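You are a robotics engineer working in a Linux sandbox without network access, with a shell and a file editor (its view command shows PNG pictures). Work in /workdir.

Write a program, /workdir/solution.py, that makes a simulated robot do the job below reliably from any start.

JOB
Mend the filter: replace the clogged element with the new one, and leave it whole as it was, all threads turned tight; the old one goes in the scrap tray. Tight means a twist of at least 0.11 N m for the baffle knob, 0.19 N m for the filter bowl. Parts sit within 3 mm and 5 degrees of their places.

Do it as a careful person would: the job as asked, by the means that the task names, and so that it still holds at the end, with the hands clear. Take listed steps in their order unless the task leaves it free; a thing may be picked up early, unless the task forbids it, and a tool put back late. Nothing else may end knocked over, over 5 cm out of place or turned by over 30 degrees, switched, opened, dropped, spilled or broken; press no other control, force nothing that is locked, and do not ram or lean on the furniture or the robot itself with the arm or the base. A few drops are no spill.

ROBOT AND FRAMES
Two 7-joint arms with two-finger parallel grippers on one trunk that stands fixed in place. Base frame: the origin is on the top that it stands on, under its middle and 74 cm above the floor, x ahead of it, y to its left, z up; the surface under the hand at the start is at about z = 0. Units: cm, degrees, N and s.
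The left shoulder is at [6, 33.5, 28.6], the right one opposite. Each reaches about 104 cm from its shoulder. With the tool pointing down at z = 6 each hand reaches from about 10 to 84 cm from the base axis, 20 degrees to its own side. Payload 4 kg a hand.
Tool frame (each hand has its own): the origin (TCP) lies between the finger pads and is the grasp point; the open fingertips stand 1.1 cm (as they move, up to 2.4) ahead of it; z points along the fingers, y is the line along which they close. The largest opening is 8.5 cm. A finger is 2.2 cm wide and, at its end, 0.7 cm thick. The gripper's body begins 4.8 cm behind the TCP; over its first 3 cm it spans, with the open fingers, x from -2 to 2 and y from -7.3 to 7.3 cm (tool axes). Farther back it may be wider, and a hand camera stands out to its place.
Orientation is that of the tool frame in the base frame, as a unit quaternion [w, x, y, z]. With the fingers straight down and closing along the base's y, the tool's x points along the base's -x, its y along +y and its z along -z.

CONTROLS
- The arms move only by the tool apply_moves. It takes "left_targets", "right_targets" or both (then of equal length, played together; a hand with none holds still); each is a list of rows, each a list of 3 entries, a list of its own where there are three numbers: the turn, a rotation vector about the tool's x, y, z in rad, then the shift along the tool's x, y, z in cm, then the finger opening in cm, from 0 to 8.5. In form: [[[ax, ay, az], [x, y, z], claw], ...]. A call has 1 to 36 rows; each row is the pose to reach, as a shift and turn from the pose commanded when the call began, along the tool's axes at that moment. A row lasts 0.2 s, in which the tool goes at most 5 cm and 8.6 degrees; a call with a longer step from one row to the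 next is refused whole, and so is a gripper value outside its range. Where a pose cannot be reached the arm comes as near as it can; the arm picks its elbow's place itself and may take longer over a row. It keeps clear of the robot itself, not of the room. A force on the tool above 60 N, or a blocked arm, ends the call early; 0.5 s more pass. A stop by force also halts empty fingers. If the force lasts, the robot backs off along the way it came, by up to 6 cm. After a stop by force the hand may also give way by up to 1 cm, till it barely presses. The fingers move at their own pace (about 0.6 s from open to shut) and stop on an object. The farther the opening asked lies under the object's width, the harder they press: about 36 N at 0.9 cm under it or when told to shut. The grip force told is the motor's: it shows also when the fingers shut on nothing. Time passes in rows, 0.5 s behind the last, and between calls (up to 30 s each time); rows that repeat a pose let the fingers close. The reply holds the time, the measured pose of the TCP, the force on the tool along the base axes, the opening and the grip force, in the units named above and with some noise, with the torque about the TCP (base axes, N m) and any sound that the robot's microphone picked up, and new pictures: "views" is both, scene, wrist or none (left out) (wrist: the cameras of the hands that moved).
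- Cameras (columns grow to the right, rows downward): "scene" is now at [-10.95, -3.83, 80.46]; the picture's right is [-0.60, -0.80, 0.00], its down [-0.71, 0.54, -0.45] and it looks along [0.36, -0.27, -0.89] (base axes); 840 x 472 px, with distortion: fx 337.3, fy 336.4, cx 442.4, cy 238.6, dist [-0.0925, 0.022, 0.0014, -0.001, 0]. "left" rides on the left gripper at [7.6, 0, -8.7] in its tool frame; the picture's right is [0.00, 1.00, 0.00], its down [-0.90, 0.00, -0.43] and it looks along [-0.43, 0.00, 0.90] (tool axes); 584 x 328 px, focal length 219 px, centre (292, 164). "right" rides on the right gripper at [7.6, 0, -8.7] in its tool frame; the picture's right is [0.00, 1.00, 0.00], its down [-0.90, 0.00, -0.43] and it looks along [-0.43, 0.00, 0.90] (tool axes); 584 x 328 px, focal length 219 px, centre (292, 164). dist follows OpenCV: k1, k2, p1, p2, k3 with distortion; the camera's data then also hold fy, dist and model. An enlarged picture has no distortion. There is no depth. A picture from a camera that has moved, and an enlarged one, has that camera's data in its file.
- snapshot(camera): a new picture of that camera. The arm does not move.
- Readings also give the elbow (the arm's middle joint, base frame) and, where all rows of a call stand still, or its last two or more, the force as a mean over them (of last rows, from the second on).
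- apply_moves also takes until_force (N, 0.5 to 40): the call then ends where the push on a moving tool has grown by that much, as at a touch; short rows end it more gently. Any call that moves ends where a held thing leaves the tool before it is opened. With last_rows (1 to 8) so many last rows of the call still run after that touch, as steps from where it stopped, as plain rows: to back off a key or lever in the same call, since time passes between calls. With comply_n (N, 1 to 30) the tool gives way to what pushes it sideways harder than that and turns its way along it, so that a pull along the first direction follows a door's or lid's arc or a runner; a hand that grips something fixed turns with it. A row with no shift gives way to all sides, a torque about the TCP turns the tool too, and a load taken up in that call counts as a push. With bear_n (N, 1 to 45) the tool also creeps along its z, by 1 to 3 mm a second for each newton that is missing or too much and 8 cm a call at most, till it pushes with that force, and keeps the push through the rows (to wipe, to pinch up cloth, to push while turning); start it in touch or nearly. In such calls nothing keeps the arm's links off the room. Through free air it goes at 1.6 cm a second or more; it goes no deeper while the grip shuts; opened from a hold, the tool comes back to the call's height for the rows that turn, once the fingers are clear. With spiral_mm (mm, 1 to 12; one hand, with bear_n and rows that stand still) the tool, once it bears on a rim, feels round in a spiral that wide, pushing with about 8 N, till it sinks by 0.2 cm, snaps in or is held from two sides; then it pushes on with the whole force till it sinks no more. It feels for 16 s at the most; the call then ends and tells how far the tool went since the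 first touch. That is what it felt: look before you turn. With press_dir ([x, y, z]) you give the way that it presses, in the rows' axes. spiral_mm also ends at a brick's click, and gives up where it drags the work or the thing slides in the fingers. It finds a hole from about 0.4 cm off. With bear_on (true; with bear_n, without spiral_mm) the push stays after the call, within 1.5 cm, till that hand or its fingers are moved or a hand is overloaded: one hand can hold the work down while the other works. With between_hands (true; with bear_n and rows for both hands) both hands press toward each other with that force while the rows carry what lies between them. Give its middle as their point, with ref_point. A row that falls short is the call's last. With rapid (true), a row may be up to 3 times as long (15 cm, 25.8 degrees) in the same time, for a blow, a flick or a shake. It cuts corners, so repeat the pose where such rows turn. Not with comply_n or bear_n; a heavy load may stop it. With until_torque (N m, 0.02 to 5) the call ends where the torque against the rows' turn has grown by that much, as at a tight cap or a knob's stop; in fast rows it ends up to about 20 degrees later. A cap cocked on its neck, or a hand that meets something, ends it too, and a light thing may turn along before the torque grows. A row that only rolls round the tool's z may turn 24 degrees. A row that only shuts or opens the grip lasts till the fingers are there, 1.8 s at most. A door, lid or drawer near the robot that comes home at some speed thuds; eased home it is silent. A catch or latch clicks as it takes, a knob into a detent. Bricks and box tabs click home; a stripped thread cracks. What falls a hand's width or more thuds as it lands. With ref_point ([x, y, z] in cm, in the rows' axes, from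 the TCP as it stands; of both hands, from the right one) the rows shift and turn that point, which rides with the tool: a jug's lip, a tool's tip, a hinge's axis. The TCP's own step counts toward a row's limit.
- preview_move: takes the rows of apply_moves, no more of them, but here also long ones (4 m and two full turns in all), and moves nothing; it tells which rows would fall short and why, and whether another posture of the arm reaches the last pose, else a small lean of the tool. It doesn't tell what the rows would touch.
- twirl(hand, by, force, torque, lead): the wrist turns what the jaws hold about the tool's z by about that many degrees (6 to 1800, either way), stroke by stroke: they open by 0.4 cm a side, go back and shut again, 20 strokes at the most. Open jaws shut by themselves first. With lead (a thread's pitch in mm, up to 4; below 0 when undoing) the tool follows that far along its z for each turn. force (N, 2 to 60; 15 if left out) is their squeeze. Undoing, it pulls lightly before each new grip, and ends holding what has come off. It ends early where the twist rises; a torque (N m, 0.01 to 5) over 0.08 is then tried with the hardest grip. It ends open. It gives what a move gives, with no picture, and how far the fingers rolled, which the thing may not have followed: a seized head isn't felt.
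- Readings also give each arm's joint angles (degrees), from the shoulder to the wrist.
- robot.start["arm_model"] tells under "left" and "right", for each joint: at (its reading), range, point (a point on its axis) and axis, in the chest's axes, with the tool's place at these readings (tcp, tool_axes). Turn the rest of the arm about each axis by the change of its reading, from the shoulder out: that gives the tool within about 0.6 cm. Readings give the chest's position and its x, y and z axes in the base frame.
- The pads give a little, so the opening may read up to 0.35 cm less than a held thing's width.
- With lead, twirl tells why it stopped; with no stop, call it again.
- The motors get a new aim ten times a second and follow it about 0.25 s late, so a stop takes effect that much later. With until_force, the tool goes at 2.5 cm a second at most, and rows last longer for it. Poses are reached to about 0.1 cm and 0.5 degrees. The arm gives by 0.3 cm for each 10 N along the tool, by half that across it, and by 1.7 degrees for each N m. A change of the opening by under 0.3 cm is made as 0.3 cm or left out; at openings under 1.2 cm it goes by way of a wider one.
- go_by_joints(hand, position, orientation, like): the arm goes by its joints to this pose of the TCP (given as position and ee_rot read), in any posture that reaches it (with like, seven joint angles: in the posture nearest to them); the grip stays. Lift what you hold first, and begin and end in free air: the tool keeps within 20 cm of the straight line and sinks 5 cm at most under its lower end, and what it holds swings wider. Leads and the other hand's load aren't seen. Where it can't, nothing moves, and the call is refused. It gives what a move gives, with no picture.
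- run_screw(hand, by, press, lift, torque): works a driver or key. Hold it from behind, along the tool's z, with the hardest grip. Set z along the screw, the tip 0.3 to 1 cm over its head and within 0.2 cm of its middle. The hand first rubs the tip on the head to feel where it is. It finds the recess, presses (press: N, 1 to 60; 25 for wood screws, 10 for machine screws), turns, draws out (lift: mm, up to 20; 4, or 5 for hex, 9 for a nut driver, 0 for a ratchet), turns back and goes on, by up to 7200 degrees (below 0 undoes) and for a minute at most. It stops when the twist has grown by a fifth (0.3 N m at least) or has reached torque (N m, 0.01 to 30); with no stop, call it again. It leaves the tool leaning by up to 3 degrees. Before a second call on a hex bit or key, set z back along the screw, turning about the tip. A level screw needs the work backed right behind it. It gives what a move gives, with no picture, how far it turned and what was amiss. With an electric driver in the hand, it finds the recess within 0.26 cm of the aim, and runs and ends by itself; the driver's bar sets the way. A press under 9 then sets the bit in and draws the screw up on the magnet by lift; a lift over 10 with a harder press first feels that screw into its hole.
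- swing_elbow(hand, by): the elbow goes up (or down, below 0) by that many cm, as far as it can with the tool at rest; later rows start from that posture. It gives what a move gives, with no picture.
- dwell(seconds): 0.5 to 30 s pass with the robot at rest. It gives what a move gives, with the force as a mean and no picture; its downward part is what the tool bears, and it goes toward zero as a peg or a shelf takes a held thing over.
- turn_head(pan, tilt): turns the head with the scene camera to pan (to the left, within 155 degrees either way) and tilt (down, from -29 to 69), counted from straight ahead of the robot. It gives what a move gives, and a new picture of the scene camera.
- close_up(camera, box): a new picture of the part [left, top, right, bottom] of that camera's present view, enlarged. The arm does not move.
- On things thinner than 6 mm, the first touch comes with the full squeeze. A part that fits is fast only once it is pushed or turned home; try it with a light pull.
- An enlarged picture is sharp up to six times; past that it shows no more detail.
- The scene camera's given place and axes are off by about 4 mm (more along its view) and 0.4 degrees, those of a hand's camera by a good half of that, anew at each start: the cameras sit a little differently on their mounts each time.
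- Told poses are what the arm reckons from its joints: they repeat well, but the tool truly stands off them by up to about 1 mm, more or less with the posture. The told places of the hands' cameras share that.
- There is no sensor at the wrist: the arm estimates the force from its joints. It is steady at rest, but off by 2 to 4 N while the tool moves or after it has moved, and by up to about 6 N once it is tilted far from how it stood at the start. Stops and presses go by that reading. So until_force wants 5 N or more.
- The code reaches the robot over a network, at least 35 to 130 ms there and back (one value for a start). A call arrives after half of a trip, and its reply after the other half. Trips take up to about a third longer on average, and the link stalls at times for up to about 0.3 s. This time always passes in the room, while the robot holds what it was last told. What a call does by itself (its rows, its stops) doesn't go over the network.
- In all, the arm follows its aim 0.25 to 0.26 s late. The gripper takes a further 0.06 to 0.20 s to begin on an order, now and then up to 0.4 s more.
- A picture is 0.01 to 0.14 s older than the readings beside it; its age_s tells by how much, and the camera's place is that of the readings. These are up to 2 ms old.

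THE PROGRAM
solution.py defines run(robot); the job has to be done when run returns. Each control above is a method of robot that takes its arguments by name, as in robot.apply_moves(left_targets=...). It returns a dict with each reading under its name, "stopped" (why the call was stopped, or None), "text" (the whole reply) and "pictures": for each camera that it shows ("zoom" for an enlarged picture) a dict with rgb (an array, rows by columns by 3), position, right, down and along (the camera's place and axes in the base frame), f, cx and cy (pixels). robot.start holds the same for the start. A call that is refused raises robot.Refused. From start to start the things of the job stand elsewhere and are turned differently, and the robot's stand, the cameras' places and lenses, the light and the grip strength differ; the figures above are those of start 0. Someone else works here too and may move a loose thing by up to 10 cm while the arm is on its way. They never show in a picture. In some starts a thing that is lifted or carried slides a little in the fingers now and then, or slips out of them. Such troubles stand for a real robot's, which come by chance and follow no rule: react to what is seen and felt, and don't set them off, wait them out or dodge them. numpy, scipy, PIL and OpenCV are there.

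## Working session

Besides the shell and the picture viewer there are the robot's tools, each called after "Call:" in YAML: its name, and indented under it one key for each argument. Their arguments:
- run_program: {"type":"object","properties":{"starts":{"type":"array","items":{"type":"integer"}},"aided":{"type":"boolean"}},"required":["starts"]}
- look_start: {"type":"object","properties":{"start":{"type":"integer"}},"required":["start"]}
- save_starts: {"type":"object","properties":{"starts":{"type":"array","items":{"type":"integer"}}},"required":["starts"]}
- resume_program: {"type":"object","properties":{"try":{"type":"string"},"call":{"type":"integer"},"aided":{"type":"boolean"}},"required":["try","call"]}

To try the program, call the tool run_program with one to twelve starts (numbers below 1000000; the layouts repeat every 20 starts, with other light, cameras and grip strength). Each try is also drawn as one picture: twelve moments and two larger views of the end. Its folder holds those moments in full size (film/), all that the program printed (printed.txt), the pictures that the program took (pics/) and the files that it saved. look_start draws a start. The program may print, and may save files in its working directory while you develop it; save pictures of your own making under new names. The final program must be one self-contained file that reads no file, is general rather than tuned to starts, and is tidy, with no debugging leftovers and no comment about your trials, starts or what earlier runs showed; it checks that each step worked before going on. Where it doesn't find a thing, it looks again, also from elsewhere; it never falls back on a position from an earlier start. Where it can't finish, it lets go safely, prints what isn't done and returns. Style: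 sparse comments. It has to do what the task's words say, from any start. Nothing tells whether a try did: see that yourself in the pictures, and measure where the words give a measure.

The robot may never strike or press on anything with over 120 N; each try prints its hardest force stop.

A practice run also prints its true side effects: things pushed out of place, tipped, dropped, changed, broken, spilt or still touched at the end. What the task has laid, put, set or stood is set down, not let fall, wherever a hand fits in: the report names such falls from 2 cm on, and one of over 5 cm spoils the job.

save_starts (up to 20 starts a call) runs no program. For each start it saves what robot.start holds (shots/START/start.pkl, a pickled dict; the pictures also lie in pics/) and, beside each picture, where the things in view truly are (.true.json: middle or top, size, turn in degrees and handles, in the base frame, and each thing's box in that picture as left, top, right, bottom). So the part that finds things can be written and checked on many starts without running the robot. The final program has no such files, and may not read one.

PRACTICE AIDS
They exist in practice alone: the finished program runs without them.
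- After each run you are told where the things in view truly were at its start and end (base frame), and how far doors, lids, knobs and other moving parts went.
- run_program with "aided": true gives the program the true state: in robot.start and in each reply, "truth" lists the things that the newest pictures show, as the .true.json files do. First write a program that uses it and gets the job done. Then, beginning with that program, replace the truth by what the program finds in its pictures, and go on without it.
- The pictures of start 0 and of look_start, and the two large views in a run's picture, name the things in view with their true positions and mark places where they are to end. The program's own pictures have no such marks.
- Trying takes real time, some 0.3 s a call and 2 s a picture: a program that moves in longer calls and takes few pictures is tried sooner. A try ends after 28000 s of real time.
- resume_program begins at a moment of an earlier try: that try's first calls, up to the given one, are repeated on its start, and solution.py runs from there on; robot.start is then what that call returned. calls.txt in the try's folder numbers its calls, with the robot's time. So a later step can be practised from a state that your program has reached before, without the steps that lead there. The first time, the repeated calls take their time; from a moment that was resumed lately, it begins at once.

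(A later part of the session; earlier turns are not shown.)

```bash
cd /workdir && sed -n '421,$p' src/ctl.py; cat dev/drop.py; cat dev/logger.py; cat build.sh
```

```text
    def calibrate(self):
        """Sight the guard from opposite sides. That gives the filter's axis and the hand camera's true place."""
        arm, foot = self.arm, np.r_[self.bench.axis, GUARD.seat]
        matrix, values = [0.05 * np.eye(5)[2:]], [np.zeros(3)]
        for yaw in (-240, -60):
            aim = Aim(*foot[:2], GUARD.seat + GUARD.top + HOVER, yaw, 0, 8.5)
            arm.go(aim.but(z=arm.aim.z, yaw=arm.aim.yaw), aim.but(z=arm.aim.z), aim)
            guess = Pose(foot, UP)
            view = self.eyes.close(outline(GUARD, guess, 1.8))
            ray, across = unit(guess.point(GUARD.top) - view.eye), view.axes[0]
            pose = fit(view, GUARD, guess, [(across, 1.6, 0.08, 0), (np.cross(ray, across), 1.6, 0.08, 0), (ray, 1, 0.25, 0)])
            if not shows(view, GUARD, pose):
                arm.go(aim.but(z=32))
                return False
            trust = np.eye(3) - 0.75 * np.outer(ray, ray)
            matrix.append(trust @ np.c_[-X, -Y, arm.rotation])
            values.append(trust @ (GUARD.seat * UP - pose.foot))
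            foot = np.r_[pose.foot[:2], GUARD.seat]
        solution = np.linalg.lstsq(np.concatenate(matrix), np.concatenate(values), rcond=None)[0]
        self.bench.axis, self.eyes.shift = solution[:2], solution[2:]
        return True

    def height_on_filter(self, part):
        """The height of the part's foot on the filter, or None if it isn't there."""
        self.travel(self.over_filter(max(part.seat + part.top, STUD_TOP - 1) + HOVER).but(grip=part.width + 2.2))
        guess = Pose(np.r_[self.bench.axis, part.seat + 0.7], UP)
        view = self.eyes.close(outline(part, guess, 1.2))
        pose = fit(view, part, guess, [(UP, 1.1, 0.06, 0), (view.axes[0], 0.2, 0.06, 0)])
        return pose.foot[2] if shows(view, part, pose) else None

    def locate(self, part):
        """Find a loose part and end hovering over it."""
        known = self.bench.loose.get(part)
        for vantage in ([self.grip_aim(part, known).but(z=16)] if known else []) + self.lookouts():
            self.travel(vantage)
            for guess in (self.bench.guesses(part, self.survey(), known) + [known] * bool(known))[:3]:
                pose = self.examine(part, guess)
                if pose:
                    return pose
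        self.bench.loose.pop(part, None)
        raise Unfinished(f'the {part.name} cannot be found')

    def examine(self, part, guess):
        """Look closely at a place. Returns the part's pose if it is there."""
        for _ in range(3):
            self.bench.loose[part] = guess
            try:
                goal = self.grip_aim(part, guess)
            except Retry:
                return None
            self.travel(goal.but(z=part.top + HOVER))
            ends = Pose(guess.point(-1.5), guess.axis), Pose(guess.point(1.5), guess.axis)
            view = self.eyes.close(np.concatenate([outline(part, end, 2.5) for end in ends]))
            pose = fit_resting(view, part, guess)
            if not pose:
                return None
            if apart(pose.point(part.height / 2), guess.point(part.height / 2)) < 1:
                self.bench.loose[part] = pose
                return pose
            guess = pose
        return None

    def inspect_load(self):
        """See how the part now lies in the fingers, between which it can slide and pivot."""
        arm, part = self.arm, self.arm.load
        expected, (forward, across, along) = arm.load_pose, arm.rotation.T
        points = outline(part, expected, 1.0)
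        view = self.eyes.close(np.r_[points, points - 2 * UP])
        stiff = part.height ** -0.5
        slides = [(forward, 0.9, 0.09, 0.2 * stiff), (along, 3, 0.12, 0.005), (across, 0, 0.06, 0)]
        pose = fit(view, part, expected, slides, [(across, 20, 4, 0.01 * stiff)], sides=False)
        slid = np.linalg.norm(pose.point(part.height) - expected.point(part.height)) > 0.3
        if pose.score > 0.33 and (slid or pose.axis @ expected.axis < np.cos(np.radians(4))):
            arm.note_load(part, pose)

    # Taking and putting down

    def attitudes(self, lean=0.0):
        return product(range(-330, 91, 15), np.unique(np.clip(lean + np.array([0, -12, 12, -25, 25]), *LEANS)))

    def grip_aim(self, part, pose):
        x, y, _ = pose.point(part.height / 2)
        aims = [Aim(x, y, part.grip_height, yaw, lean, part.width + 2.2) for yaw, lean in self.attitudes()]
        return self.choose(aims, lambda aim: abs(aim.lean), part)

    def righting_aim(self, part, pose):
        """A grip on a fallen part, leaned toward its top so that the wrist can then stand it up."""
        waist, aims = pose.point(part.waist), []
        yaws = range(-330, 91, 30) if pose.tilt > 170 else pose.heading + np.arange(-540, 181, 180)
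        for yaw, lean in product(yaws, (-40, -35, -25, -12, 0, 12, 25, 40, 50)):
            along = attitude(yaw, lean)[:, 2]
            back = max(1, (waist[2] - tip_depth(lean) - 0.15) / along[2])
            aims.append(Aim(*(waist - back * along), yaw, lean, 2 * part.radius + 2.2))

        def misfit(aim):
            axis = pose.axis @ aim.rotation
            lean = upright_lean(-axis if part.reversible and axis[2] > 0 else axis)
            return abs(aim.lean) / 3 + (part is not OLD) * max(lean - LEANS[1] + 5, LEANS[0] - lean, 0)
        return self.choose(aims, misfit, part)

    def placing(self, xy, floor, yaw, lean):
        """The aim that rests the load at that height with its middle over xy."""
        rotation = attitude(yaw, lean)
        pose = Pose(rotation @ self.arm.hold.foot, rotation @ self.arm.hold.axis)
        foot = resting(self.arm.load, xy[None], pose.tilt, pose.heading, floor)[0][0]
        return Aim(*(foot - pose.foot), yaw, lean, self.arm.aim.grip)

    def placing_aim(self, xy, floor):
        """The aim that stands the load there or, if the wrist cannot lean that far, lays it on its side."""
        best = upright_lean(self.arm.hold.axis)
        if not LEANS[0] - 16 < best < LEANS[1] + 16:
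            best -= 90 * np.sign(best)
        aims = [self.placing(xy, floor, yaw, lean) for yaw, lean in self.attitudes(best)]
        return self.choose(aims, lambda aim: abs(aim.lean - best))

    def reach_down(self, goal):
        self.arm.go(goal.but(z=self.arm.aim.z))
        if self.arm.lower(goal, force=6, step=0.5):
            raise Retry('something is in the way of the fingers')

    def check_grip(self, part):
        if not (self.arm.gripping and part.width - 0.5 < self.arm.read('gripper_width') < 2 * part.radius + 0.3):
            raise Retry('the fingers did not close on it')

    def grasp(self, part, pose):
        self.arm.move(self.arm.aim.but(grip=part.squeeze))
        self.check_grip(part)
        self.arm.note_load(part, pose)
        if part is GUARD:
            self.guard_yaw += self.arm.aim.yaw

    def let_go(self, part):
        arm = self.arm
        if arm.load is GUARD:
            self.guard_yaw -= arm.aim.yaw
        arm.load = None
        eased = arm.aim.but(z=arm.position[2])
        width = max(part.width, arm.read('gripper_width') * arm.gripping)
        arm.move(eased, eased.but(grip=min(width + 1.2, 8.5)))

    def pick_up(self, part):
        arm, bench = self.arm, self.bench
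        pose = self.locate(part)
        goal = Aim(*pose.point(part.grip_height), *arm.aim[3:])
        if pose.tilt > 10:
            goal = self.righting_aim(part, pose)
            self.travel(goal.raised(7))
        self.reach_down(goal.raised(TRAY_FLOOR * bench.in_tray(part)))
        self.grasp(part, pose)
        bench.charted |= bench.under(part, 3)
        del bench.loose[part]
        arm.go(arm.aim.raised(3), step=1)
        self.inspect_load()

    def set_down(self, xy, floor, yaw, lean):
        """Lower the load till it rests, let go and rise clear of it."""
        arm, part = self.arm, self.arm.load
        self.travel(self.placing(xy, floor + 3.5, yaw, lean))
        self.inspect_load()
        goal = self.placing(xy, floor, yaw, lean)
        lowest = floor + tip_depth(lean) - 0.2
        due = max(goal.z, lowest) + 0.5
        arm.go(goal.but(z=arm.aim.z))
        arm.lower(goal.but(z=max(goal.z - 0.8, lowest)), force=5, step=0.25, due=due)
        if arm.position[2] > due + 0.5:
            raise Retry('something is in the way under it')
        held = arm.load_pose
        feet, axes = resting(part, xy[None], 0 if held.tilt < 35 else part.rests[1], held.heading, floor)
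        self.let_go(part)
        self.bench.loose[part] = Pose(feet[0], axes[0])
        arm.go(arm.aim.but(z=floor + part.top + HOVER), step=1.5)

    def park(self, part):
        self.survey()
        spot = self.bench.free_spot(self.arm.shoulder)
        goal = self.placing_aim(spot, 0)
        self.set_down(spot, 0, goal.yaw, goal.lean)
        self.examine(part, self.bench.loose[part]) or self.locate(part)

    def scrap(self, part):
        bench = self.bench
        for vantage in ([self.placing_aim(bench.tray.middle, TRAY_FLOOR).raised(8)] if bench.tray else []) + self.lookouts():
            self.travel(vantage)
            self.survey()
            if bench.tray_seen:
                break
        else:
            raise Unfinished('the scrap tray cannot be found')
        goal = self.placing_aim(bench.tray.middle, TRAY_FLOOR)
        self.set_down(bench.tray.middle, TRAY_FLOOR, goal.yaw, goal.lean)
        self.locate(part)
        if not bench.in_tray(part):
            raise Retry('it is not in the tray')

    # Work on the filter

    def regrip(self, part, foot, yaw):
        """Open a little, roll to the yaw on the filter's axis, and grip again."""
        arm = self.arm
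        eased = arm.aim.but(z=arm.position[2])
        centred = self.over_filter(foot + part.grip_height, eased.yaw).but(grip=part.width + 1.2)
        arm.move(eased, eased.but(grip=centred.grip))
        arm.go(centred, centred.but(yaw=yaw))
        arm.move(arm.aim.but(grip=part.squeeze))
        self.check_grip(part)

    def take_off(self, part):
        arm, bench = self.arm, self.bench
        foot = bench.stack[part]
        hover = self.over_filter(bench.top + HOVER, self.stroke[0] if part.pitch else WORK_YAW).but(grip=part.width + 2.2)
        self.travel(hover)
        self.reach_down(hover.but(z=foot + part.grip_height))
        if part.pitch:
            self.unscrew(part)
        else:
            self.grasp(part, Pose(np.r_[bench.axis, foot], UP))
            if arm.move(arm.aim.raised(2.5), step=0.3, until_force=40):
                self.let_go(part)
                raise Retry('it does not come off')
        del bench.stack[part]
        arm.go(arm.aim.raised(bench.top + 2.5 - arm.load_pose.foot[2]), step=1.2)
        self.inspect_load()

    def unscrew(self, part):
        arm, (low, high) = self.arm, self.stroke
        rise = part.pitch * (high - low) / 360
        for foot in np.arange(self.bench.stack[part], part.seat + part.play + 4 * part.pitch, rise):
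            foot = min(foot, part.seat + part.play + 0.1)
            self.regrip(part, foot, low)
            gripped = arm.aim
            arm.move(gripped.but(yaw=high))
            if arm.follows_pull() and not arm.move(arm.aim.raised(0.8), step=0.15, until_force=7):
                arm.note_load(part, Pose(np.r_[self.bench.axis, foot + arm.position[2] - gripped.z], UP))
                return
        raise Retry('it does not come unscrewed')

    def put_on(self, part):
        """Lower the load over the stud or what is on it, till it rests there."""
        arm, bench = self.arm, self.bench
        turn = (self.guard_yaw - WORK_YAW + 180) % 360 - 180 if part is GUARD else 0
        yaw = np.clip(WORK_YAW + turn, *self.stroke)
        self.travel(self.placing(bench.axis, bench.top + 2.5, yaw, upright_lean(arm.hold.axis)))
        self.inspect_load()
        poised = self.placing(bench.axis, bench.top + 0.6, yaw, upright_lean(arm.hold.axis))
        arm.go(poised.but(z=arm.aim.z), poised, step=1)
        x, y = 2 * poised.point[:2] - arm.position[:2]
        seated = poised.but(x=x, y=y).raised(part.seat - bench.top - 0.6)
        due = seated.z + part.play + (0.25 if part.pitch else 0.2 * part.height)
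        arm.move(seated.but(z=poised.z))
        for _ in range(3):
            arm.lower(seated.raised(-0.5), force=5, step=0.2, due=due)
            if arm.position[2] < due:
                bench.stack[part] = part.seat + part.play
                return
            arm.move(arm.aim, arm.aim, bear_n=8, spiral_mm=4, press_dir=(-UP @ arm.commanded).tolist())
            seated = seated.but(x=arm.aim.x, y=arm.aim.y)
        raise Retry('it does not go on')

    def screw_on(self, part):
        """Turn the part down, stroke by stroke, till it has held against enough twist more than once."""
        arm, (low, high) = self.arm, self.stroke
        axis, pressed = arm.load_pose.foot[:2], arm.aim.raised(-0.2)
        arm.move(pressed, *[pressed.swung(-angle, axis) for angle in np.arange(8, pressed.yaw - low, 8)], until_torque=0.35)
        turned, twists = pressed.yaw - arm.aim.yaw, []
        self.let_go(part)
        while turned < 360 * (part.play / part.pitch + 4):
            self.regrip(part, part.seat + max(0, part.play + part.pitch * (1 - turned / 360)), high)
            pressed = arm.aim.raised(-0.2)
            if not twists:
                arm.move(pressed, pressed.but(yaw=low + 21), until_torque=0.3)
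            twist = self.feel_twist(part, pressed)
            turned += high - arm.aim.yaw
            twists = twists + [twist] if twist > part.tight else []
            if len(twists) > 1 and np.mean(twists) - 0.15 / np.sqrt(len(twists)) > part.tight:
                return
        raise Retry('it does not turn tight')

    def feel_twist(self, part, aim):
        """Turn a little farther and let go. The drop in torque is the twist, free of the reading's offset."""
        arm = self.arm
        arm.move(*[aim.but(yaw=arm.aim.yaw - angle) for angle in (0, 7, 14, 21)])
        loaded = arm.read('wrist_torque')[2]
        self.let_go(part)
        return loaded - arm.read('wrist_torque')[2]

    def snap_on(self, part):
        """Press the guard home with the shut fingertips, beside the bowl's drain."""
        arm, bench = self.arm, self.bench
        self.let_go(part)
        if 'snap' in arm.sounds:
            return
        above = self.over_filter(bench.top + TIPS + 2.5, arm.aim.yaw)
        x, y = bench.axis + 1.7 * above.rotation[:2, 1]
        tips = above.but(x=x, y=y, grip=0)
        arm.go(arm.aim.but(z=above.z), above, above.but(grip=0), tips, step=2)
        home = tips.but(z=part.seat + part.top + TIPS)
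        arm.lower(home, force=6, step=0.3, due=home.z + 0.6)
        while 'snap' not in arm.sounds and arm.read('wrist_force')[2] < 42 and arm.aim.z > home.z - 1.8:
            arm.move(tips.but(z=arm.aim.z - 0.25))
        arm.go(tips)
        if 'snap' not in arm.sounds:
            hover = above.but(grip=part.width + 2.2)
            arm.go(hover)
            self.reach_down(hover.but(z=part.seat + part.grip_height))
            self.regrip(part, part.seat, hover.yaw)
            loose = arm.follows_pull()
            self.let_go(part)
            if loose:
                raise Retry('it has not snapped on')

    def mount(self, part):
        if abs(upright_lean(self.arm.hold.axis)) > 20:
            self.park(part)
            raise Retry('it was askew in the fingers')
        self.free_wrist()
        self.arm.sounds = ''
        self.put_on(part)
        if part.pitch:
            self.screw_on(part)
        elif part is GUARD:
            self.snap_on(part)
        else:
            self.let_go(part)
        foot = self.height_on_filter(part)
        if foot is None or foot > part.seat + 0.25:
            raise Retry('it is not on its seat')
        self.bench.stack[part] = part.seat

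    def handle(self, part, action):
        """Take the part from wherever it is and do the action with it, trying again after a trouble."""
        troubled = False
        for _ in range(9):
            try:
                if troubled:
                    self.recover(part)
                if not self.arm.load:
                    self.free_wrist()
                    (self.take_off if part in self.bench.stack else self.pick_up)(part)
                return action(part)
            except (Retry, self.robot.Refused) as trouble:
                print(f'The {part.name}: {trouble}.')
                troubled = True
        raise Unfinished(f'the {part.name} keeps giving trouble')

    def recover(self, part):
        """Back off, and see where the part is."""
        arm, bench = self.arm, self.bench
        at_filter = apart(arm.position, bench.axis) < 4
        if arm.load:
            bench.stack.pop(part, None)
            arm.move(arm.aim.raised(max(2, (bench.top if at_filter else 3) + 2.5 - arm.load_pose.foot[2])), step=1.2)
            return self.inspect_load()
        if part not in bench.stack:
            bench.loose.setdefault(part, Pose(arm.position * [1, 1, 0], UP))
        self.let_go(part)
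        arm.move(arm.aim.but(z=max(arm.aim.z, (part.seat if at_filter else 0) + part.top + HOVER + 1.5)), step=1.5)
        if at_filter:
            bench.stack.pop(part, None)
            bench.loose.pop(part, None)
            foot = self.height_on_filter(part)
            if foot is not None:
                bench.stack[part] = foot

    def still_scrapped(self):
        self.travel(self.over_filter(28))
        self.survey()
        return self.bench.in_tray(OLD)

    def withdraw(self):
        """Stand a held part on the table, and lift the hand clear."""
        for _ in range(3):
            try:
                if self.arm.load:
                    part = self.arm.load
                    self.recover(part)
                    self.park(part)
                clear = self.arm.aim.but(grip=min(self.arm.read('gripper_width') + 1.2, 8.5))
                self.arm.move(clear, clear.but(z=max(clear.z, 28)))
                return
            except (Retry, Unfinished, self.robot.Refused) as trouble:
                print(f'While letting go: {trouble}.')


def run(robot):
    job = Job(robot)
    steps = [('take off', GUARD, job.park), ('unscrew', BOWL, job.park), ('unscrew', KNOB, job.park),
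             ('take out', OLD, job.scrap), ('put in', NEW, job.mount), ('screw on', KNOB, job.mount),
             ('screw on', BOWL, job.mount), ('put back', GUARD, job.mount), ('scrap', OLD, job.scrap)]
    try:
        job.prepare()
        while steps:
            verb, part, action = steps[0]
            try:
                if verb != 'scrap' or not job.still_scrapped():
                    job.handle(part, action)
            except Unfinished:
                # Losing the old element is no reason to leave the filter in pieces.
                if verb != 'take out' or part in job.bench.stack or job.arm.load:
                    raise
            del steps[0]
        print('The filter is mended.')
    except (Retry, Unfinished, robot.Refused) as reason:
        print(f'Stopped: {reason}. Not done:', ', '.join(f'{verb} the {part.name}' for verb, part, _ in steps) + '.')
    job.withdraw()
_dropped = set()
_rng = np.random.default_rng(int(_time.time() * 1000) % 100000)
def _dropper(orig):
    def action(s, part):
        if part in _dropped:
            return orig(s, part)
        _dropped.add(part)
        s.survey()
        spot = s.bench.free_spot(s.arm.shoulder)
        want = _rng.uniform(85, 105) if part is KNOB else _rng.uniform(40, 60)
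        aims = [s.placing(spot, 8 if part is KNOB else 4, yaw, lean) for yaw in range(-330, 91, 30) for lean in (want, want - 15)]
        goal = s.choose(aims, lambda aim: abs(aim.lean - want))
        s.travel(goal)
        _log('DROP', part.name, spot, goal.lean)
        s.arm.move(goal.but(grip=part.width + 2.2), goal.but(grip=part.width + 2.2))
    action.__name__ = orig.__name__
    return action
Job.park, Job.scrap, Job.mount = _dropper(Job.park), _dropper(Job.scrap), _dropper(Job.mount)
_locate, _flip = Job.locate, [_rng.random() < 0.5]
def _loc(s, part):
    p = _locate(s, part)
    if part is GUARD and p.tilt > 45 and _flip[0]:
        _flip[0] = False; _log('DROP flipped'); return Pose(p.point(part.height), -p.axis)
    return p
Job.locate = _loc


# ---- practice only ----
import pickle as _pk, time as _time, traceback as _tb, sys as _sys
np.set_printoptions(precision=2, suppress=True, linewidth=250)
_LOG = open('log.txt', 'w', buffering=1)
def _log(*a): print(*a, file=_LOG)
class _Spy:
    def __init__(s, r):
        s._r, s.start, s.Refused, s.n, s.last, s.truth = r, r.start, r.Refused, 0, r.start, {}
    def __getattr__(s, name):
        f = getattr(s._r, name)
        def call(**k):
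            who = '/'.join(x.name for x in _tb.extract_stack()[-6:-1] if x.name not in ('move', 'go', 'handle', 'run', '_run', 'reaches', '<module>'))
            try: r = f(**k)
            except s.Refused as e:
                _log('REFUSED', name, who, e); raise
            s.n += 1
            for t in r.get('truth') or []: s.truth[t['name']] = t
            opts = {a: b for a, b in k.items() if not a.endswith('targets') and a not in ('views', 'press_dir')}
            if name == 'preview_move':
                if 'fall short' in r['text']: _log(s.n, 'preview', who, r['text'][:130].replace('\n', ' '))
            elif name in ('snapshot', 'close_up'):
                L = s.last
                for c, p in r['pictures'].items():
                    _pk.dump(dict(pic=p, truth=r.get('truth'), p=np.array(L['right_position']), R=Rotation.from_quat(np.roll(L['right_ee_rot'], -1)).as_matrix(), w=L['right_gripper_width'], tag=who, cam=k['camera']), open(f'd{s.n:03d}.pkl', 'wb'))
                _log(s.n, name, who, opts)
            else:
                s.last = r
                R = Rotation.from_quat(np.roll(r['right_ee_rot'], -1)).as_matrix(); yaw = np.degrees(np.arctan2(-R[0, 1], R[1, 1]))
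                ex = [x for x in r['text'].split('\n') if not x.startswith(('left_', 'right_', 'time', 'chest', 'head pan', 'right joints', 'left joints', 'stopped')) and x]
                _log(s.n, f"t={r['time']:.1f} {who} p={np.array(r['right_position'])} yaw={yaw:.0f} j7={','.join(str(round(a)) for a in r['right_joint angles'])} F={np.array(r['right_wrist_force'])} Tz={r['right_wrist_torque'][2]} w={r['right_gripper_width']} g={r['right_finger_force']}", opts or '', (r['stopped'] or '')[:110], *ex)
            return r
        return call
_N = {'guard': 'bowl guard', 'bowl': 'filter bowl', 'knob': 'baffle knob'}
_fit, _run, _print = fit, run, print
def print(*a, **k):
    _print(*a, **k)
    if 'file' not in k: _print('PRINT', *a, file=_LOG)
def fit(view, part, pose, *a, **k):
    p = _fit(view, part, pose, *a, **k); t = _SPY.truth.get(_N.get(part.name, part.name))
    if _sys._getframe(1).f_code.co_name != 'fit_resting' or p.score > 0.45: _log(f'   FIT {part.name} foot={p.foot} tilt={p.tilt:.1f} moved={p.foot - pose.foot} score={p.score:.2f} fill={fill_score(view, part, p.foot[None], p.axis[None])[0]:.2f}', t and f"err={p.point(part.top / 2) - t['centre']} ttilt={t['tilt']} tyaw={t['yaw']}")
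    return p
_fr = fit_resting
def fit_resting(view, part, guess):
    p = _fr(view, part, guess); _log('   CHOSE', p and (p.foot.round(2), round(float(p.tilt)), round(float(p.heading)), round(float(p.score), 2))); return p
_guesses, _update = Bench.guesses, Bench.update
def _g(s, part, *a, **k):
    g = _guesses(s, part, *a, **k); t = _SPY.truth.get(_N.get(part.name, part.name))
    _log('   GUESS', part.name, [(p.foot[:2].round(1).tolist(), int(p.tilt), round(float(p.score), 2)) for p in g[:4]], t and t['centre']); return g
def _u(s, views):
    _update(s, views); t = _SPY.truth.get('scrap tray')
    _log('   TRAY', s.tray_seen, s.tray and (s.tray.middle, round(float(s.tray.score), 2)), t and (t.get('centre') or t.get('top')))
Bench.guesses, Bench.update = _g, _u
_handle = Job.handle
def _h(s, part, action):
    _log('==', part.name, action.__name__, 'stroke', s.stroke and np.array(s.stroke), 'axis', s.bench.axis, 'shift', s.eyes.shift)
    _pk.dump(dict(bench=s.bench.__dict__, stroke=s.stroke, shift=s.eyes.shift), open(f'state{_SPY.n:03d}.pk', 'wb')) if 0 else None
    return _handle(s, part, action)
Job.handle = _h
def run(robot):
    global _SPY
    _SPY = _Spy(robot)
    try: _run(_SPY)
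    except Exception:
        _log(_tb.format_exc()); _print(_tb.format_exc()[-600:])
    _print('time', _SPY.last['time'])
#!/bin/bash
# build.sh [dev]
cd /workdir
cat src/vis.py src/ctl.py > solution.py
[ "$1" = dev ] && cat dev/logger.py $2 >> solution.py
python3 -m pyflakes solution.py 2>/dev/null | head; python3 -c "import ast;ast.parse(open('solution.py').read())"; wc -l solution.py
```

```bash
cd /workdir && cat dev/lg.py; ls runs | tail -12; grep -n "^==\|PRINT\|DROP\|REFUSED" runs/014_start230/log.txt | cut -c1-200
```

```text
import sys,re
f,a,b=sys.argv[1],int(sys.argv[2]),int(sys.argv[3]); n=0; prev=0
for l in open(f'runs/{f}/log.txt'):
    m=re.match(r'(\d+) ',l)
    if m: n=int(m[1])
    if not a<=n<=b: continue
    l=l.rstrip()
    if ' preview ' in l: prev+=1; continue
    if prev: print(f'  ({prev} previews short)'); prev=0
    l=re.sub(r"\{'camera': '(\w+)'.*",r'\1',l); l=re.sub(r'; the commanded pose.*','',l); l=re.sub(r' +',' ',l).replace('[ ','[').replace(' ]',']')
    l=re.sub(r' j7=\S+','',l); l=l.replace('stopped in row','STOP').replace('(right hand)','').replace('the force on the tool changed by as much as was asked','force')
    if len(sys.argv)>4 and not re.search(sys.argv[4],l): continue
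    print(l[:210])
012_start203
012_start206
012_start207
012_start217
013_start210
013_start214
013_start215
013_start218
014_start205
014_start230
014_start234
014_start238
18:== guard park stroke None axis [21.05 -1.94] shift [0.08 0.09 0.02]
32:DROP guard [21. 13.] 55.85506116855415
34:PRINT The guard: it slipped out of the fingers.
47:DROP flipped
71:== bowl park stroke [-265.5   54.5] axis [21.05 -1.94] shift [0.08 0.09 0.02]
102:DROP bowl [15. 12.] 42.92453854203044
104:PRINT The bowl: it slipped out of the fingers.
119:PRINT The bowl: the hand did not get there.
133:PRINT The bowl: the hand did not get there.
146:PRINT The bowl: the hand did not get there.
159:PRINT The bowl: the hand did not get there.
172:PRINT The bowl: the hand did not get there.
186:PRINT The bowl: the hand did not get there.
200:PRINT The bowl: the hand did not get there.
214:PRINT The bowl: the hand did not get there.
215:PRINT Stopped: the bowl keeps giving trouble. Not done: unscrew the bowl, unscrew the knob, take out the clogged element, put in the new element, screw on the knob, screw on the bowl, put back the
```

```bash
cd /workdir && for s in 234 238 205; do echo "--- $s"; grep -n "^==\|PRINT\|DROP\|REFUSED" runs/014_start$s/log.txt | cut -c1-110; done
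```

```text
--- 234
18:== guard park stroke None axis [ 20.99 -11.92] shift [-0.24 -0.14  0.47]
32:DROP guard [21.  3.] 40.768810275422844
34:PRINT The guard: it slipped out of the fingers.
76:== bowl park stroke [-274.79   25.21] axis [ 20.99 -11.92] shift [-0.24 -0.14  0.47]
107:DROP bowl [21.  4.] 50.72838231236094
109:PRINT The bowl: it slipped out of the fingers.
148:== knob park stroke [-214.79   45.21] axis [ 20.99 -11.92] shift [-0.24 -0.14  0.47]
200:PRINT The knob: the hand did not get there.
220:== clogged element scrap stroke [-274.79   45.21] axis [ 20.99 -11.92] shift [-0.24 -0.14  0.47]
234:DROP clogged element [31.  7.] 52.924720184683366
236:PRINT The clogged element: it slipped out of the fingers.
257:PRINT The clogged element: something is in the way of the fingers.
279:PRINT The clogged element: something is in the way of the fingers.
299:PRINT The clogged element: something is in the way of the fingers.
324:PRINT The clogged element: something is in the way of the fingers.
351:PRINT The clogged element: something is in the way of the fingers.
371:PRINT The clogged element: something is in the way of the fingers.
431:PRINT The clogged element: something is in the way of the fingers.
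453:PRINT The clogged element: something is in the way of the fingers.
454:== new element mount stroke [-274.79   45.21] axis [ 20.99 -11.92] shift [-0.24 -0.14  0.47]
497:DROP new element [32.  1.] 44.50045983637467
499:PRINT The new element: it slipped out of the fingers.
549:PRINT The new element: it was askew in the fingers.
583:== knob mount stroke [-274.79   45.21] axis [ 20.99 -11.92] shift [-0.24 -0.14  0.47]
610:REFUSED go_by_joints action/mount/free_wrist/take_posture/go_by_joints it found no way there; nothing move
611:REFUSED go_by_joints action/mount/free_wrist/take_posture/go_by_joints it found no way there; nothing move
612:REFUSED go_by_joints action/mount/free_wrist/take_posture/go_by_joints it found no way there; nothing move
613:PRINT Stopped: the right arm cannot take its working posture. Not done: screw on the knob, screw on the bo
--- 238
18:== guard park stroke None axis [16.04 -1.94] shift [-0.16  0.08  0.16]
32:DROP guard [16. 13.] 48.63252526071848
34:PRINT The guard: it slipped out of the fingers.
70:== bowl park stroke [-257.64   62.36] axis [16.04 -1.94] shift [-0.16  0.08  0.16]
101:DROP bowl [16. 13.] 55.3861243741466
103:PRINT The bowl: it slipped out of the fingers.
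142:== knob park stroke [-217.64   62.36] axis [16.04 -1.94] shift [-0.16  0.08  0.16]
197:DROP knob [15. 13.] 86.85685458476792
199:PRINT The knob: it slipped out of the fingers.
235:PRINT The knob: something is in the way of the fingers.
290:== clogged element scrap stroke [-257.64   62.36] axis [16.04 -1.94] shift [-0.16  0.08  0.16]
303:DROP clogged element [26. -9.] 43.883381459818935
305:PRINT The clogged element: it slipped out of the fingers.
351:== new element mount stroke [-257.64   62.36] axis [16.04 -1.94] shift [-0.16  0.08  0.16]
372:DROP new element [ 31. -10.] 44.38223628344943
374:PRINT The new element: it slipped out of the fingers.
411:PRINT The new element: it was askew in the fingers.
440:== knob mount stroke [-257.64   62.36] axis [16.04 -1.94] shift [-0.16  0.08  0.16]
487:PRINT The knob: it was askew in the fingers.
531:PRINT The knob: it was askew in the fingers.
579:PRINT The knob: it was askew in the fingers.
628:PRINT The knob: it was askew in the fingers.
675:PRINT The knob: it was askew in the fingers.
727:PRINT The knob: it was askew in the fingers.
776:PRINT The knob: it was askew in the fingers.
819:PRINT The knob: it was askew in the fingers.
868:PRINT The knob: it was askew in the fingers.
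869:PRINT Stopped: the knob keeps giving trouble. Not done: screw on the knob, screw on the bowl, put back the
--- 205
18:== guard park stroke None axis [26.07 -7.05] shift [ 0.09 -0.14 -0.12]
34:DROP guard [19.  6.] 46.047190303254254
36:PRINT The guard: it slipped out of the fingers.
88:== bowl park stroke [-277.18   22.82] axis [26.07 -7.05] shift [ 0.09 -0.14 -0.12]
119:DROP bowl [19.  6.] 53.603276505924406
121:PRINT The bowl: it slipped out of the fingers.
159:== knob park stroke [-257.18   42.82] axis [26.07 -7.05] shift [ 0.09 -0.14 -0.12]
218:PRINT The knob: the hand did not get there.
238:== clogged element scrap stroke [-277.18   42.82] axis [26.07 -7.05] shift [ 0.09 -0.14 -0.12]
258:DROP clogged element [26. 15.] 56.89708826759652
260:PRINT The clogged element: it slipped out of the fingers.
298:PRINT The clogged element: something is in the way of the fingers.
322:PRINT The clogged element: something is in the way of the fingers.
346:PRINT The clogged element: something is in the way of the fingers.
367:PRINT The clogged element: something is in the way of the fingers.
404:PRINT The clogged element: something is in the way of the fingers.
423:PRINT The clogged element: something is in the way of the fingers.
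446:PRINT The clogged element: something is in the way of the fingers.
465:PRINT The clogged element: something is in the way of the fingers.
466:== new element mount stroke [-277.18   42.82] axis [26.07 -7.05] shift [ 0.09 -0.14 -0.12]
490:DROP new element [37. -4.] 46.27623348104767
492:PRINT The new element: it slipped out of the fingers.
540:PRINT The new element: it was askew in the fingers.
571:== knob mount stroke [-277.18   42.82] axis [26.07 -7.05] shift [ 0.09 -0.14 -0.12]
648:== bowl mount stroke [-277.18   42.82] axis [26.07 -7.05] shift [ 0.09 -0.14 -0.12]
685:PRINT The bowl: it was askew in the fingers.
727:PRINT The bowl: it was askew in the fingers.
767:PRINT The bowl: it was askew in the fingers.
821:== guard mount stroke [-277.18   42.82] axis [26.07 -7.05] shift [ 0.09 -0.14 -0.12]
863:== clogged element scrap stroke [-277.18   42.82] axis [26.07 -7.05] shift [ 0.09 -0.14 -0.12]
880:PRINT The clogged element: something is in the way of the fingers.
928:PRINT The filter is mended.
```

```bash
cd /workdir && sed -n '100,146p' runs/014_start230/log.txt | cut -c1-330 | sed 's/  */ /g'
```

```text
87 preview _h/action/choose right hand would fall short: row 6, 7, 8, 9, 10 (row 6: joint 6, 7 at its end (1 is at the shoulder); short by 0.5 cm and 57.0 deg
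89 t=130.7 action/travel p=[15.59 10.79 9.82] yaw=-60 j7=14,51,-54,128,29,-2,41 F=[-0.5 1.6 -2.1] Tz=-0.06 w=4.84 g=32.3 
DROP bowl [15. 12.] 42.92453854203044
90 t=132.1 _h/action p=[15.58 10.82 9.8 ] yaw=-60 j7=14,51,-54,128,29,-2,41 F=[-0.7 1.1 -1.8] Tz=-0.05 w=7.12 g=0.0 
PRINT The bowl: it slipped out of the fingers.
91 t=133.3 _h/recover/let_go p=[15.58 10.82 9.8 ] yaw=-60 j7=14,51,-54,128,29,-2,41 F=[-0.8 1.1 -2.1] Tz=-0.05 w=6.12 g=0.2 
92 t=135.4 _h/recover p=[15.6 10.81 15.09] yaw=-60 j7=8,47,-65,126,26,8,39 F=[ 1.1 1. -2.5] Tz=0.12 w=6.12 g=0.1 
96 t=140.0 _loc/locate/travel p=[15.56 10.75 16.04] yaw=-150 j7=78,28,0,99,0,53,-47 F=[-0.1 -0.2 0.1] Tz=0.11 w=7.12 g=0.0 
97 snapshot pick_up/_loc/locate/survey/wide {'camera': 'right'}
98 close_up pick_up/_loc/locate/survey/scene {'camera': 'scene', 'box': [224, 131, 659, 383]}
 GUESS new element [([8.8, -2.8], 0, 0.61), ([18.7, -8.6], 90, 0.46), ([22.4, 4.8], 0, 0.35), ([2.7, -2.8], 90, 0.29)] [8.5, -3.3, 1.8]
 GUESS bowl [([17.4, 4.0], 90, 0.58), ([4.3, -1.7], 90, 0.29), ([44.8, -20.8], 0, 0.23), ([1.4, -30.0], 90, 0.21)] [28.3, 16.4, 2.4]
 TRAY True (array([ 31.35, -18.95]), 0.91) [31.0, -19.4, 1.4]
 GUESS bowl [([17.4, 4.0], 90, 0.58), ([4.3, -1.7], 90, 0.29), ([44.8, -20.8], 0, 0.23), ([1.4, -30.0], 90, 0.21)] [28.3, 16.4, 2.4]
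100 t=142.9 locate/examine/travel p=[21.19 3.87 13.57] yaw=-120 j7=62,25,-6,110,4,45,-11 F=[-1. -0.4 -0.3] Tz=0.18 w=7.12 g=0.2 
101 close_up pick_up/_loc/locate/examine/close {'camera': 'right', 'box': [211, 54, 385, 214]}
 CHOSE (array([17.21, 3.64, 2.45]), 90, -2, 0.45)
103 t=146.6 pick_up/travel p=[21.55 3.41 12.01] yaw=179 j7=49,42,1,94,-27,72,-34 F=[-1.7 -4.2 41.2] Tz=0.24 w=7.6 g=13.9 
104 t=147.8 pick_up/travel p=[21.81 3.76 8.75] yaw=178 j7=46,44,0,98,-29,65,-29 F=[2.1 2.7 4.2] Tz=0.2 w=7.4 g=1.3 
PRINT The bowl: the hand did not get there.
105 t=149.2 _h/recover/let_go p=[22.05 3.85 7.45] yaw=179 j7=47,46,0,97,-29,64,-29 F=[7. 3.3 9.4] Tz=0.47 w=6.16 g=1.3 
106 t=150.8 _h/recover p=[21.59 3.47 13.29] yaw=178 j7=46,39,0,97,-28,70,-32 F=[-0.2 1.1 -2.1] Tz=0.0 w=6.08 g=0.2 
110 t=154.2 _loc/locate/travel p=[21.03 3.44 14.23] yaw=-105 j7=59,23,-11,112,6,43,1 F=[ 0.9 -0.9 0.3] Tz=0.1 w=7.08 g=0.1 
111 t=155.1 _loc/locate/travel p=[21.04 3.57 16.05] yaw=-105 j7=60,22,-9,109,5,49,3 F=[ 1. 0.4 -0.9] Tz=0.01 w=7.08 g=0.0 
112 snapshot pick_up/_loc/locate/survey/wide {'camera': 'right'}
113 close_up pick_up/_loc/locate/survey/scene {'camera': 'scene', 'box': [224, 131, 659, 383]}
 TRAY True (array([ 31.95, -18.8 ]), 0.91) [31.0, -19.4, 1.4]
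 GUESS bowl [([18.2, 3.6], 90, 0.64), ([30.3, 14.7], 90, 0.6), ([4.3, -1.7], 90, 0.31), ([37.6, 17.2], 0, 0.24)] [28.3, 16.4, 2.4]
115 t=157.2 locate/examine/travel p=[21.95 3.57 13.54] yaw=-120 j7=62,25,-6,110,3,46,-9 F=[ 0.6 0.5 -0.8] Tz=0.08 w=7.08 g=0.2 
116 close_up pick_up/_loc/locate/examine/close {'camera': 'right', 'box': [212, 54, 387, 213]}
 CHOSE (array([17.29, 3.55, 2.45]), 90, -1, 0.44)
118 t=161.0 pick_up/travel p=[21.58 3.5 12.1 ] yaw=179 j7=49,42,2,94,-27,73,-34 F=[-2.2 -2.3 39.2] Tz=0.11 w=7.48 g=12.8 
119 t=162.3 pick_up/travel p=[21.91 3.67 8.58] yaw=179 j7=47,44,0,98,-29,65,-28 F=[3.5 3.9 2.1] Tz=0.05 w=7.28 g=0.1 
PRINT The bowl: the hand did not get there.
120 t=163.5 _h/recover/let_go p=[22.12 3.71 7.3 ] yaw=179 j7=47,46,1,97,-29,65,-28 F=[ 5.2 2.7 13.2] Tz=0.28 w=6.24 g=2.0 
121 t=165.0 _h/recover p=[21.7 3.36 13.28] yaw=179 j7=47,39,0,97,-28,70,-31 F=[ 1.1 0.7 -1.7] Tz=-0.01 w=6.16 g=0.0 
125 t=168.2 _loc/locate/travel p=[21.14 3.36 14.22] yaw=-120 j7=62,23,-6,112,2,43,-9 F=[-0.1 -0.1 -1.6] Tz=0.12 w=7.16 g=0.0 
126 t=168.9 _loc/locate/travel p=[21.03 3.43 15.98] yaw=-120 j7=64,22,-6,109,4,49,-11 F=[-0.5 0.2 -2. ] Tz=0.08 w=7.16 g=0.0 
127 snapshot pick_up/_loc/locate/survey/wide {'camera': 'right'}
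128 close_up pick_up/_loc/locate/survey/scene {'camera': 'scene', 'box': [224, 131, 659, 383]}
 TRAY True (array([ 31.45, -19.05]), 0.91) [31.0, -19.4, 1.4]
 GUESS bowl [([18.2, 3.6], 90, 0.63), ([30.3, 14.7], 90, 0.6), ([4.3, -0.9], 90, 0.26), ([44.8, -20.8], 0, 0.23)] [28.3, 16.4, 2.4]
130 t=170.8 locate/examine/travel p=[22.07 3.59 13.54] yaw=-120 j7=62,25,-6,110,4,45,-10 F=[ 1.7 0.4 -0.1] Tz=0.19 w=7.16 g=0.0 
131 close_up pick_up/_loc/locate/examine/close {'camera': 'right', 'box': [209, 56, 384, 215]}
 CHOSE (array([17.26, 3.54, 2.45]), 90, -1, 0.44)
133 t=174.8 pick_up/travel p=[21.91 3.67 12.28] yaw=179 j7=48,41,2,95,-27,72,-33 F=[1.3 1. 2.9] Tz=0.06 w=7.2 g=1.1 stopped in row 12 (right hand): the force on the tool passed its limit at 60 N (the readings are from after th stops so far: 1, the hardest at 60 N
PRINT The bowl: the hand did not get there.
```

```bash
cd /workdir && sed -n '233,280p' runs/014_start234/log.txt | cut -c1-300 | sed 's/  */ /g'; sed -n '583,613p' runs/014_start234/log.txt | cut -c1-300 | sed 's/  */ /g'
```

```text
205 t=317.6 action/travel p=[29.62 6.21 7.45] yaw=-150 j7=67,50,-24,139,124,72,-175 F=[-0.6 -1.5 2.3] Tz=-0.06 w=2.8 g=18.4 stops so far: 1
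DROP clogged element [31. 7.] 52.924720184683366
206 t=318.8 _h/action p=[29.6 6.22 7.45] yaw=-150 j7=67,50,-24,140,124,71,-175 F=[-0.7 -1.3 2.1] Tz=-0.21 w=4.99 g=0.0 stops so far: 1
PRINT The clogged element: it slipped out of the fingers.
207 t=320.0 _h/recover/let_go p=[29.6 6.22 7.45] yaw=-150 j7=66,51,-25,139,123,73,-174 F=[-0.9 -1.8 1.9] Tz=-0.08 w=4.0 g=0.1 stops so far: 1
208 t=321.1 _h/recover p=[29.62 6.19 9.47] yaw=-150 j7=66,47,-26,140,121,71,-172 F=[-0.8 -1.7 0.9] Tz=-0.24 w=4.0 g=0.0 stops so far: 1
210 preview free_wrist/measure_stroke/limit right hand would fall short: row 9 (row 9: joint 4 at its end (1 is at the shoulder); short by 0.2 cm and 255.0 degrees; another p
211 preview free_wrist/measure_stroke/limit right hand would fall short: row 9 (row 9: joint 4 at its end (1 is at the shoulder); short by 0.2 cm and 263.0 degrees; another p
214 t=325.0 _loc/locate/travel p=[29.55 6.23 16.04] yaw=-150 j7=25,41,-55,96,37,63,-62 F=[-1.5 0.1 0. ] Tz=-0.05 w=4.99 g=0.0 stops so far: 1
215 snapshot pick_up/_loc/locate/survey/wide {'camera': 'right'}
216 close_up pick_up/_loc/locate/survey/scene {'camera': 'scene', 'box': [247, 143, 636, 368]}
 GUESS clogged element [([22.2, 0.4], 90, 0.47)] [23.7, 1.4, 1.4]
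 TRAY True (array([ 26.15, -27.25]), 1.0) [26.4, -27.6, 0.4]
 GUESS clogged element [([22.2, 0.4], 90, 0.47)] [23.7, 1.4, 1.4]
218 t=328.9 locate/examine/travel p=[23.58 1.59 8.01] yaw=135 j7=41,34,-31,115,28,38,-135 F=[-0.6 -0.6 1. ] Tz=-0.03 w=4.99 g=0.1 stops so far: 1
219 close_up pick_up/_loc/locate/examine/close {'camera': 'right', 'box': [236, 113, 347, 220]}
 FIT clogged element foot=[22.47 0.09 1.4 ] tilt=90.0 moved=[ 0.25 -0.36 0. ] score=0.59 fill=0.34 err=[-0.05 0.04 0. ] ttilt=90 tyaw=-41.0
 FIT clogged element foot=[24.84 2.8 1.4 ] tilt=90.0 moved=[-0.14 0.04 0. ] score=0.59 fill=0.35 err=[-0.04 0.04 0. ] ttilt=90 tyaw=-41.0
 CHOSE (array([24.84, 2.8 , 1.4 ]), 90, -131, 0.59)
221 t=333.1 pick_up/travel p=[23.44 1.2 9.69] yaw=-131 j7=29,33,-49,126,60,34,-74 F=[-1.5 -1.5 0. ] Tz=-0.16 w=4.99 g=0.2 stops so far: 1
222 t=333.9 pick_up/reach_down p=[23.44 1.2 9.69] yaw=-131 j7=29,33,-49,126,60,34,-74 F=[-1.4 -1.1 0.1] Tz=-0.17 w=4.99 g=0.1 stops so far: 1
223 t=337.3 pick_up/reach_down/lower p=[23.39 1.23 3.82] yaw=-131 j7=38,39,-37,129,79,26,-92 F=[-0.4 -0.6 2.6] Tz=-0.03 w=4.99 g=0.8 {'until_force': 6} stopped in row 14 (right hand): the force on the tool changed by as much as was asked; the commanded pose now stops so far: 1
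224 t=338.1 pick_up/reach_down/lower p=[23.51 1.23 4.29] yaw=-131 j7=38,39,-38,128,76,28,-90 F=[-0.4 -0.6 0.4] Tz=-0.12 w=4.99 g=0.1 stops so far: 1
225 t=339.4 pick_up/reach_down/lower p=[23.52 1.31 3.85] yaw=-131 j7=39,39,-37,128,78,27,-92 F=[-1.3 -0.1 3.3] Tz=-0.21 w=5.04 g=0.5 {'until_force': 6} stopped in row 3 (right hand): the force on the tool changed by as much as was asked; the commanded pose now l stops so far: 1
PRINT The clogged element: something is in the way of the fingers.
226 t=340.6 _h/recover/let_go p=[23.56 1.25 3.92] yaw=-131 j7=39,39,-37,128,78,27,-91 F=[-0.2 -1.1 3.4] Tz=-0.04 w=4.0 g=0.0 stops so far: 1
227 t=342.0 _h/recover p=[23.51 1.24 9.51] yaw=-131 j7=30,33,-48,126,60,34,-74 F=[-0.5 -1.2 -0.8] Tz=-0.13 w=4.03 g=0.0 stops so far: 1
231 t=346.1 _loc/locate/travel p=[23.69 1.43 16.03] yaw=135 j7=35,26,-38,109,20,51,-128 F=[ 0.2 -0.8 -0.4] Tz=-0.01 w=5.04 g=0.1 stops so far: 1
232 snapshot pick_up/_loc/locate/survey/wide {'camera': 'right'}
233 close_up pick_up/_loc/locate/survey/scene {'camera': 'scene', 'box': [247, 143, 636, 368]}
 GUESS guard [([36.0, -9.6], 0, 0.75), ([5.6, 0.4], 0, 0.36), ([10.0, 2.8], 0, 0.23), ([34.8, 6.8], 0, 0.21)] [36.0, -9.9, 4.2]
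 GUESS clogged element [([22.2, 0.4], 90, 0.55)] [23.7, 1.4, 1.4]
 TRAY True (array([ 26.15, -26.95]), 1.0) [26.4, -27.6, 1.4]
 GUESS clogged element [([22.2, 0.4], 90, 0.55)] [23.7, 1.4, 1.4]
235 t=348.3 locate/examine/travel p=[23.53 1.51 7.97] yaw=135 j7=42,34,-30,115,27,38,-135 F=[-0.5 0.1 -0.5] Tz=0.09 w=5.04 g=0.0 stops so far: 1
236 close_up pick_up/_loc/locate/examine/close {'camera': 'right', 'box': [235, 114, 345, 221]}
 FIT clogged element foot=[22.48 0.09 1.4 ] tilt=90.0 moved=[ 0.26 -0.36 0. ] score=0.59 fill=0.38 err=[-0.04 0.04 0. ] ttilt=90 tyaw=-41.0
 FIT clogged element foot=[24.85 2.8 1.4 ] tilt=90.0 moved=[-0.13 0.04 0. ] score=0.59 fill=0.38 err=[-0.03 0.04 0. ] ttilt=90 tyaw=-41.0
 FIT clogged element foot=[22.48 0.09 1.4 ] tilt=90.0 moved=[-0.64 -0.96 0. ] score=0.59 fill=0.38 err=[-0.04 0.04 0. ] ttilt=90 tyaw=-41.0
 FIT clogged element foot=[24.85 2.8 1.4 ] tilt=90.0 moved=[-1.03 -0.56 0. ] score=0.59 fill=0.38 err=[-0.03 0.04 0. ] ttilt=90 tyaw=-41.0
 CHOSE (array([22.48, 0.09, 1.4 ]), 90, 49, 0.59)
238 t=352.5 pick_up/travel p=[23.5 1.12 9.79] yaw=-131 j7=30,33,-50,126,59,34,-74 F=[ 0.1 -1.3 0.2] Tz=0.03 w=5.04 g=0.0 stops so far: 1
239 t=353.3 pick_up/reach_down p=[23.51 1.14 9.79] yaw=-131 j7=30,33,-49,126,59,35,-74 F=[ 0.2 -1.1 0.2] Tz=0.03 w=5.04 g=0.1 stops so far: 1
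240 t=356.7 pick_up/reach_down/lower p=[23.5 1.14 3.83] yaw=-131 j7=39,39,-36,129,77,26,-91 F=[-1.2 -1.2 1.4] Tz=-0.04 w=5.04 g=0.0 {'until_force': 6} stopped in row 14 (right hand): the force on the tool changed by as much as was asked; the commanded pose now stops so far: 1
241 t=357.6 pick_up/reach_down/lower p=[23.49 1.23 4.35] yaw=-131 j7=39,38,-37,129,76,26,-90 F=[-0.8 -0.7 -0.5] Tz=-0.17 w=5.04 g=0.1 stops so far: 1
242 t=358.9 pick_up/reach_down/lower p=[23.45 1.29 3.85] yaw=-131 j7=39,39,-36,129,78,26,-92 F=[-0.2 -0.6 1.6] Tz=-0.14 w=5.04 g=0.3 {'until_force': 6} stopped in row 3 (right hand): the force on the tool changed by as much as was asked; the commanded pose now l stops so far: 1
PRINT The clogged element: something is in the way of the fingers.
243 t=360.1 _h/recover/let_go p=[23.37 1.34 3.99] yaw=-131 j7=40,38,-36,129,79,26,-93 F=[-1. -0.3 4.4] Tz=-0.09 w=4.03 g=0.5 stops so far: 1
== knob mount stroke [-274.79 45.21] axis [ 20.99 -11.92] shift [-0.24 -0.14 0.47]
477 t=627.6 _loc/locate/travel p=[21.07 4.1 15.96] yaw=135 j7=-68,-43,-104,107,-45,68,-66 F=[-0.4 -1.1 0.4] Tz=-0.25 w=4.77 g=0.1 stops so far: 1
478 snapshot pick_up/_loc/locate/survey/wide {'camera': 'right'}
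479 close_up pick_up/_loc/locate/survey/scene {'camera': 'scene', 'box': [247, 143, 636, 368]}
 GUESS clogged element [([25.2, 1.2], 0, 0.36)] [24.1, 0.9, 1.4]
 TRAY False (array([ 26.25, -27.35]), 0.82) [26.4, -27.6, 1.4]
 GUESS knob [([21.6, 3.6], 0, 0.63)] [22.1, 2.7, 0.8]
481 t=629.8 locate/examine/travel p=[21.61 3.54 5.98] yaw=135 j7=-77,-48,-120,114,-54,53,-58 F=[-0.1 0.2 0.2] Tz=-0.11 w=4.77 g=0.1 stops so far: 1
482 close_up pick_up/_loc/locate/examine/close {'camera': 'right', 'box': [223, 113, 357, 242]}
 FIT knob foot=[22.02 2.9 0. ] tilt=0.0 moved=[ 0.42 -0.7 0. ] score=0.64 fill=0.91 err=[-0.08 0.2 -0.01] ttilt=0 tyaw=160.0
 FIT knob foot=[22.02 2.9 0. ] tilt=0.0 moved=[ 0.12 -0.1 0. ] score=0.64 fill=0.91 err=[-0.08 0.2 -0.01] ttilt=0 tyaw=160.0
 FIT knob foot=[21.59 2.6 1.73] tilt=108.0 moved=[-0.02 -0.59 0. ] score=0.54 fill=0.92 err=[ 0.17 -0.42 0.69] ttilt=0 tyaw=160.0
 FIT knob foot=[22.06 2.84 1.6 ] tilt=180.0 moved=[-0.14 0.14 0. ] score=0.46 fill=0.78 err=[-0.04 0.14 0.01] ttilt=0 tyaw=160.0
 CHOSE (array([22.02, 2.9 , 0. ]), 0, 0, 0.64)
483 t=631.1 pick_up/reach_down p=[22.05 2.86 5.98] yaw=135 j7=-78,-48,-119,115,-54,52,-57 F=[0. 1.4 0.8] Tz=0.06 w=4.77 g=0.1 stops so far: 1
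484 t=633.2 pick_up/reach_down/lower p=[22.02 2.83 2.78] yaw=135 j7=-80,-51,-123,116,-60,49,-53 F=[ 0. -0.5 0.8] Tz=0.05 w=4.77 g=0.1 {'until_force': 6} stops so far: 1
485 t=634.4 _h/pick_up/grasp p=[22.02 2.83 2.79] yaw=135 j7=-80,-51,-123,116,-60,49,-53 F=[ 0.2 -0.4 1. ] Tz=0.06 w=2.59 g=39.6 stops so far: 1
486 t=635.6 _h/pick_up p=[22.02 2.82 5.86] yaw=135 j7=-78,-48,-119,115,-55,53,-56 F=[-0.2 -1. -0.5] Tz=0.0 w=2.59 g=40.5 stops so far: 1
487 close_up _h/pick_up/inspect_load/close {'camera': 'right', 'box': [242, 144, 338, 245]}
 FIT knob foot=[22.13 2.81 3.04] tilt=0.1 moved=[ 0.14 -0.05 -0.03] score=0.76 fill=0.92 err=[0.03 0.01 0.03] ttilt=0 tyaw=159.0
489 preview mount/free_wrist/measure_stroke/limit right hand would fall short: row 7, 8 (row 7: the arm would meet the robot's body; short by 0.0 cm and 24.0 degrees; another postu
490 preview mount/free_wrist/measure_stroke/limit right hand would fall short: row 7, 8 (row 7: the arm would meet the robot's body; short by 0.0 cm and 35.0 degrees; another postu
491 preview mount/free_wrist/measure_stroke/limit right hand would fall short: row 7, 8 (row 7: the arm would meet the robot's body; short by 0.0 cm and 23.0 degrees; another postu
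492 preview mount/free_wrist/measure_stroke/limit right hand would fall short: row 7, 8 (row 7: the arm would meet the robot's body; short by 0.0 cm and 38.0 degrees; another postu
493 preview mount/free_wrist/measure_stroke/limit right hand would fall short: row 7, 8 (row 7: the arm would meet the robot's body; short by 0.0 cm and 22.0 degrees; another postu
494 preview mount/free_wrist/measure_stroke/limit right hand would fall short: row 7, 8 (row 7: the arm would meet the robot's body; short by 0.0 cm and 42.0 degrees; another postu
496 t=639.7 action/mount/free_wrist/take_posture p=[24.99 2.87 42.07] yaw=135 j7=-75,-27,-100,70,-27,103,-78 F=[-0.4 -0.8 -0.5] Tz=-0.04 w=2.59 g=39.8 stops so far: 1
REFUSED go_by_joints action/mount/free_wrist/take_posture/go_by_joints it found no way there; nothing moved
REFUSED go_by_joints action/mount/free_wrist/take_posture/go_by_joints it found no way there; nothing moved
REFUSED go_by_joints action/mount/free_wrist/take_posture/go_by_joints it found no way there; nothing moved
PRINT Stopped: the right arm cannot take its working posture. Not done: screw on the knob, screw on the bowl, put back the guard, scrap the clogged element.
```

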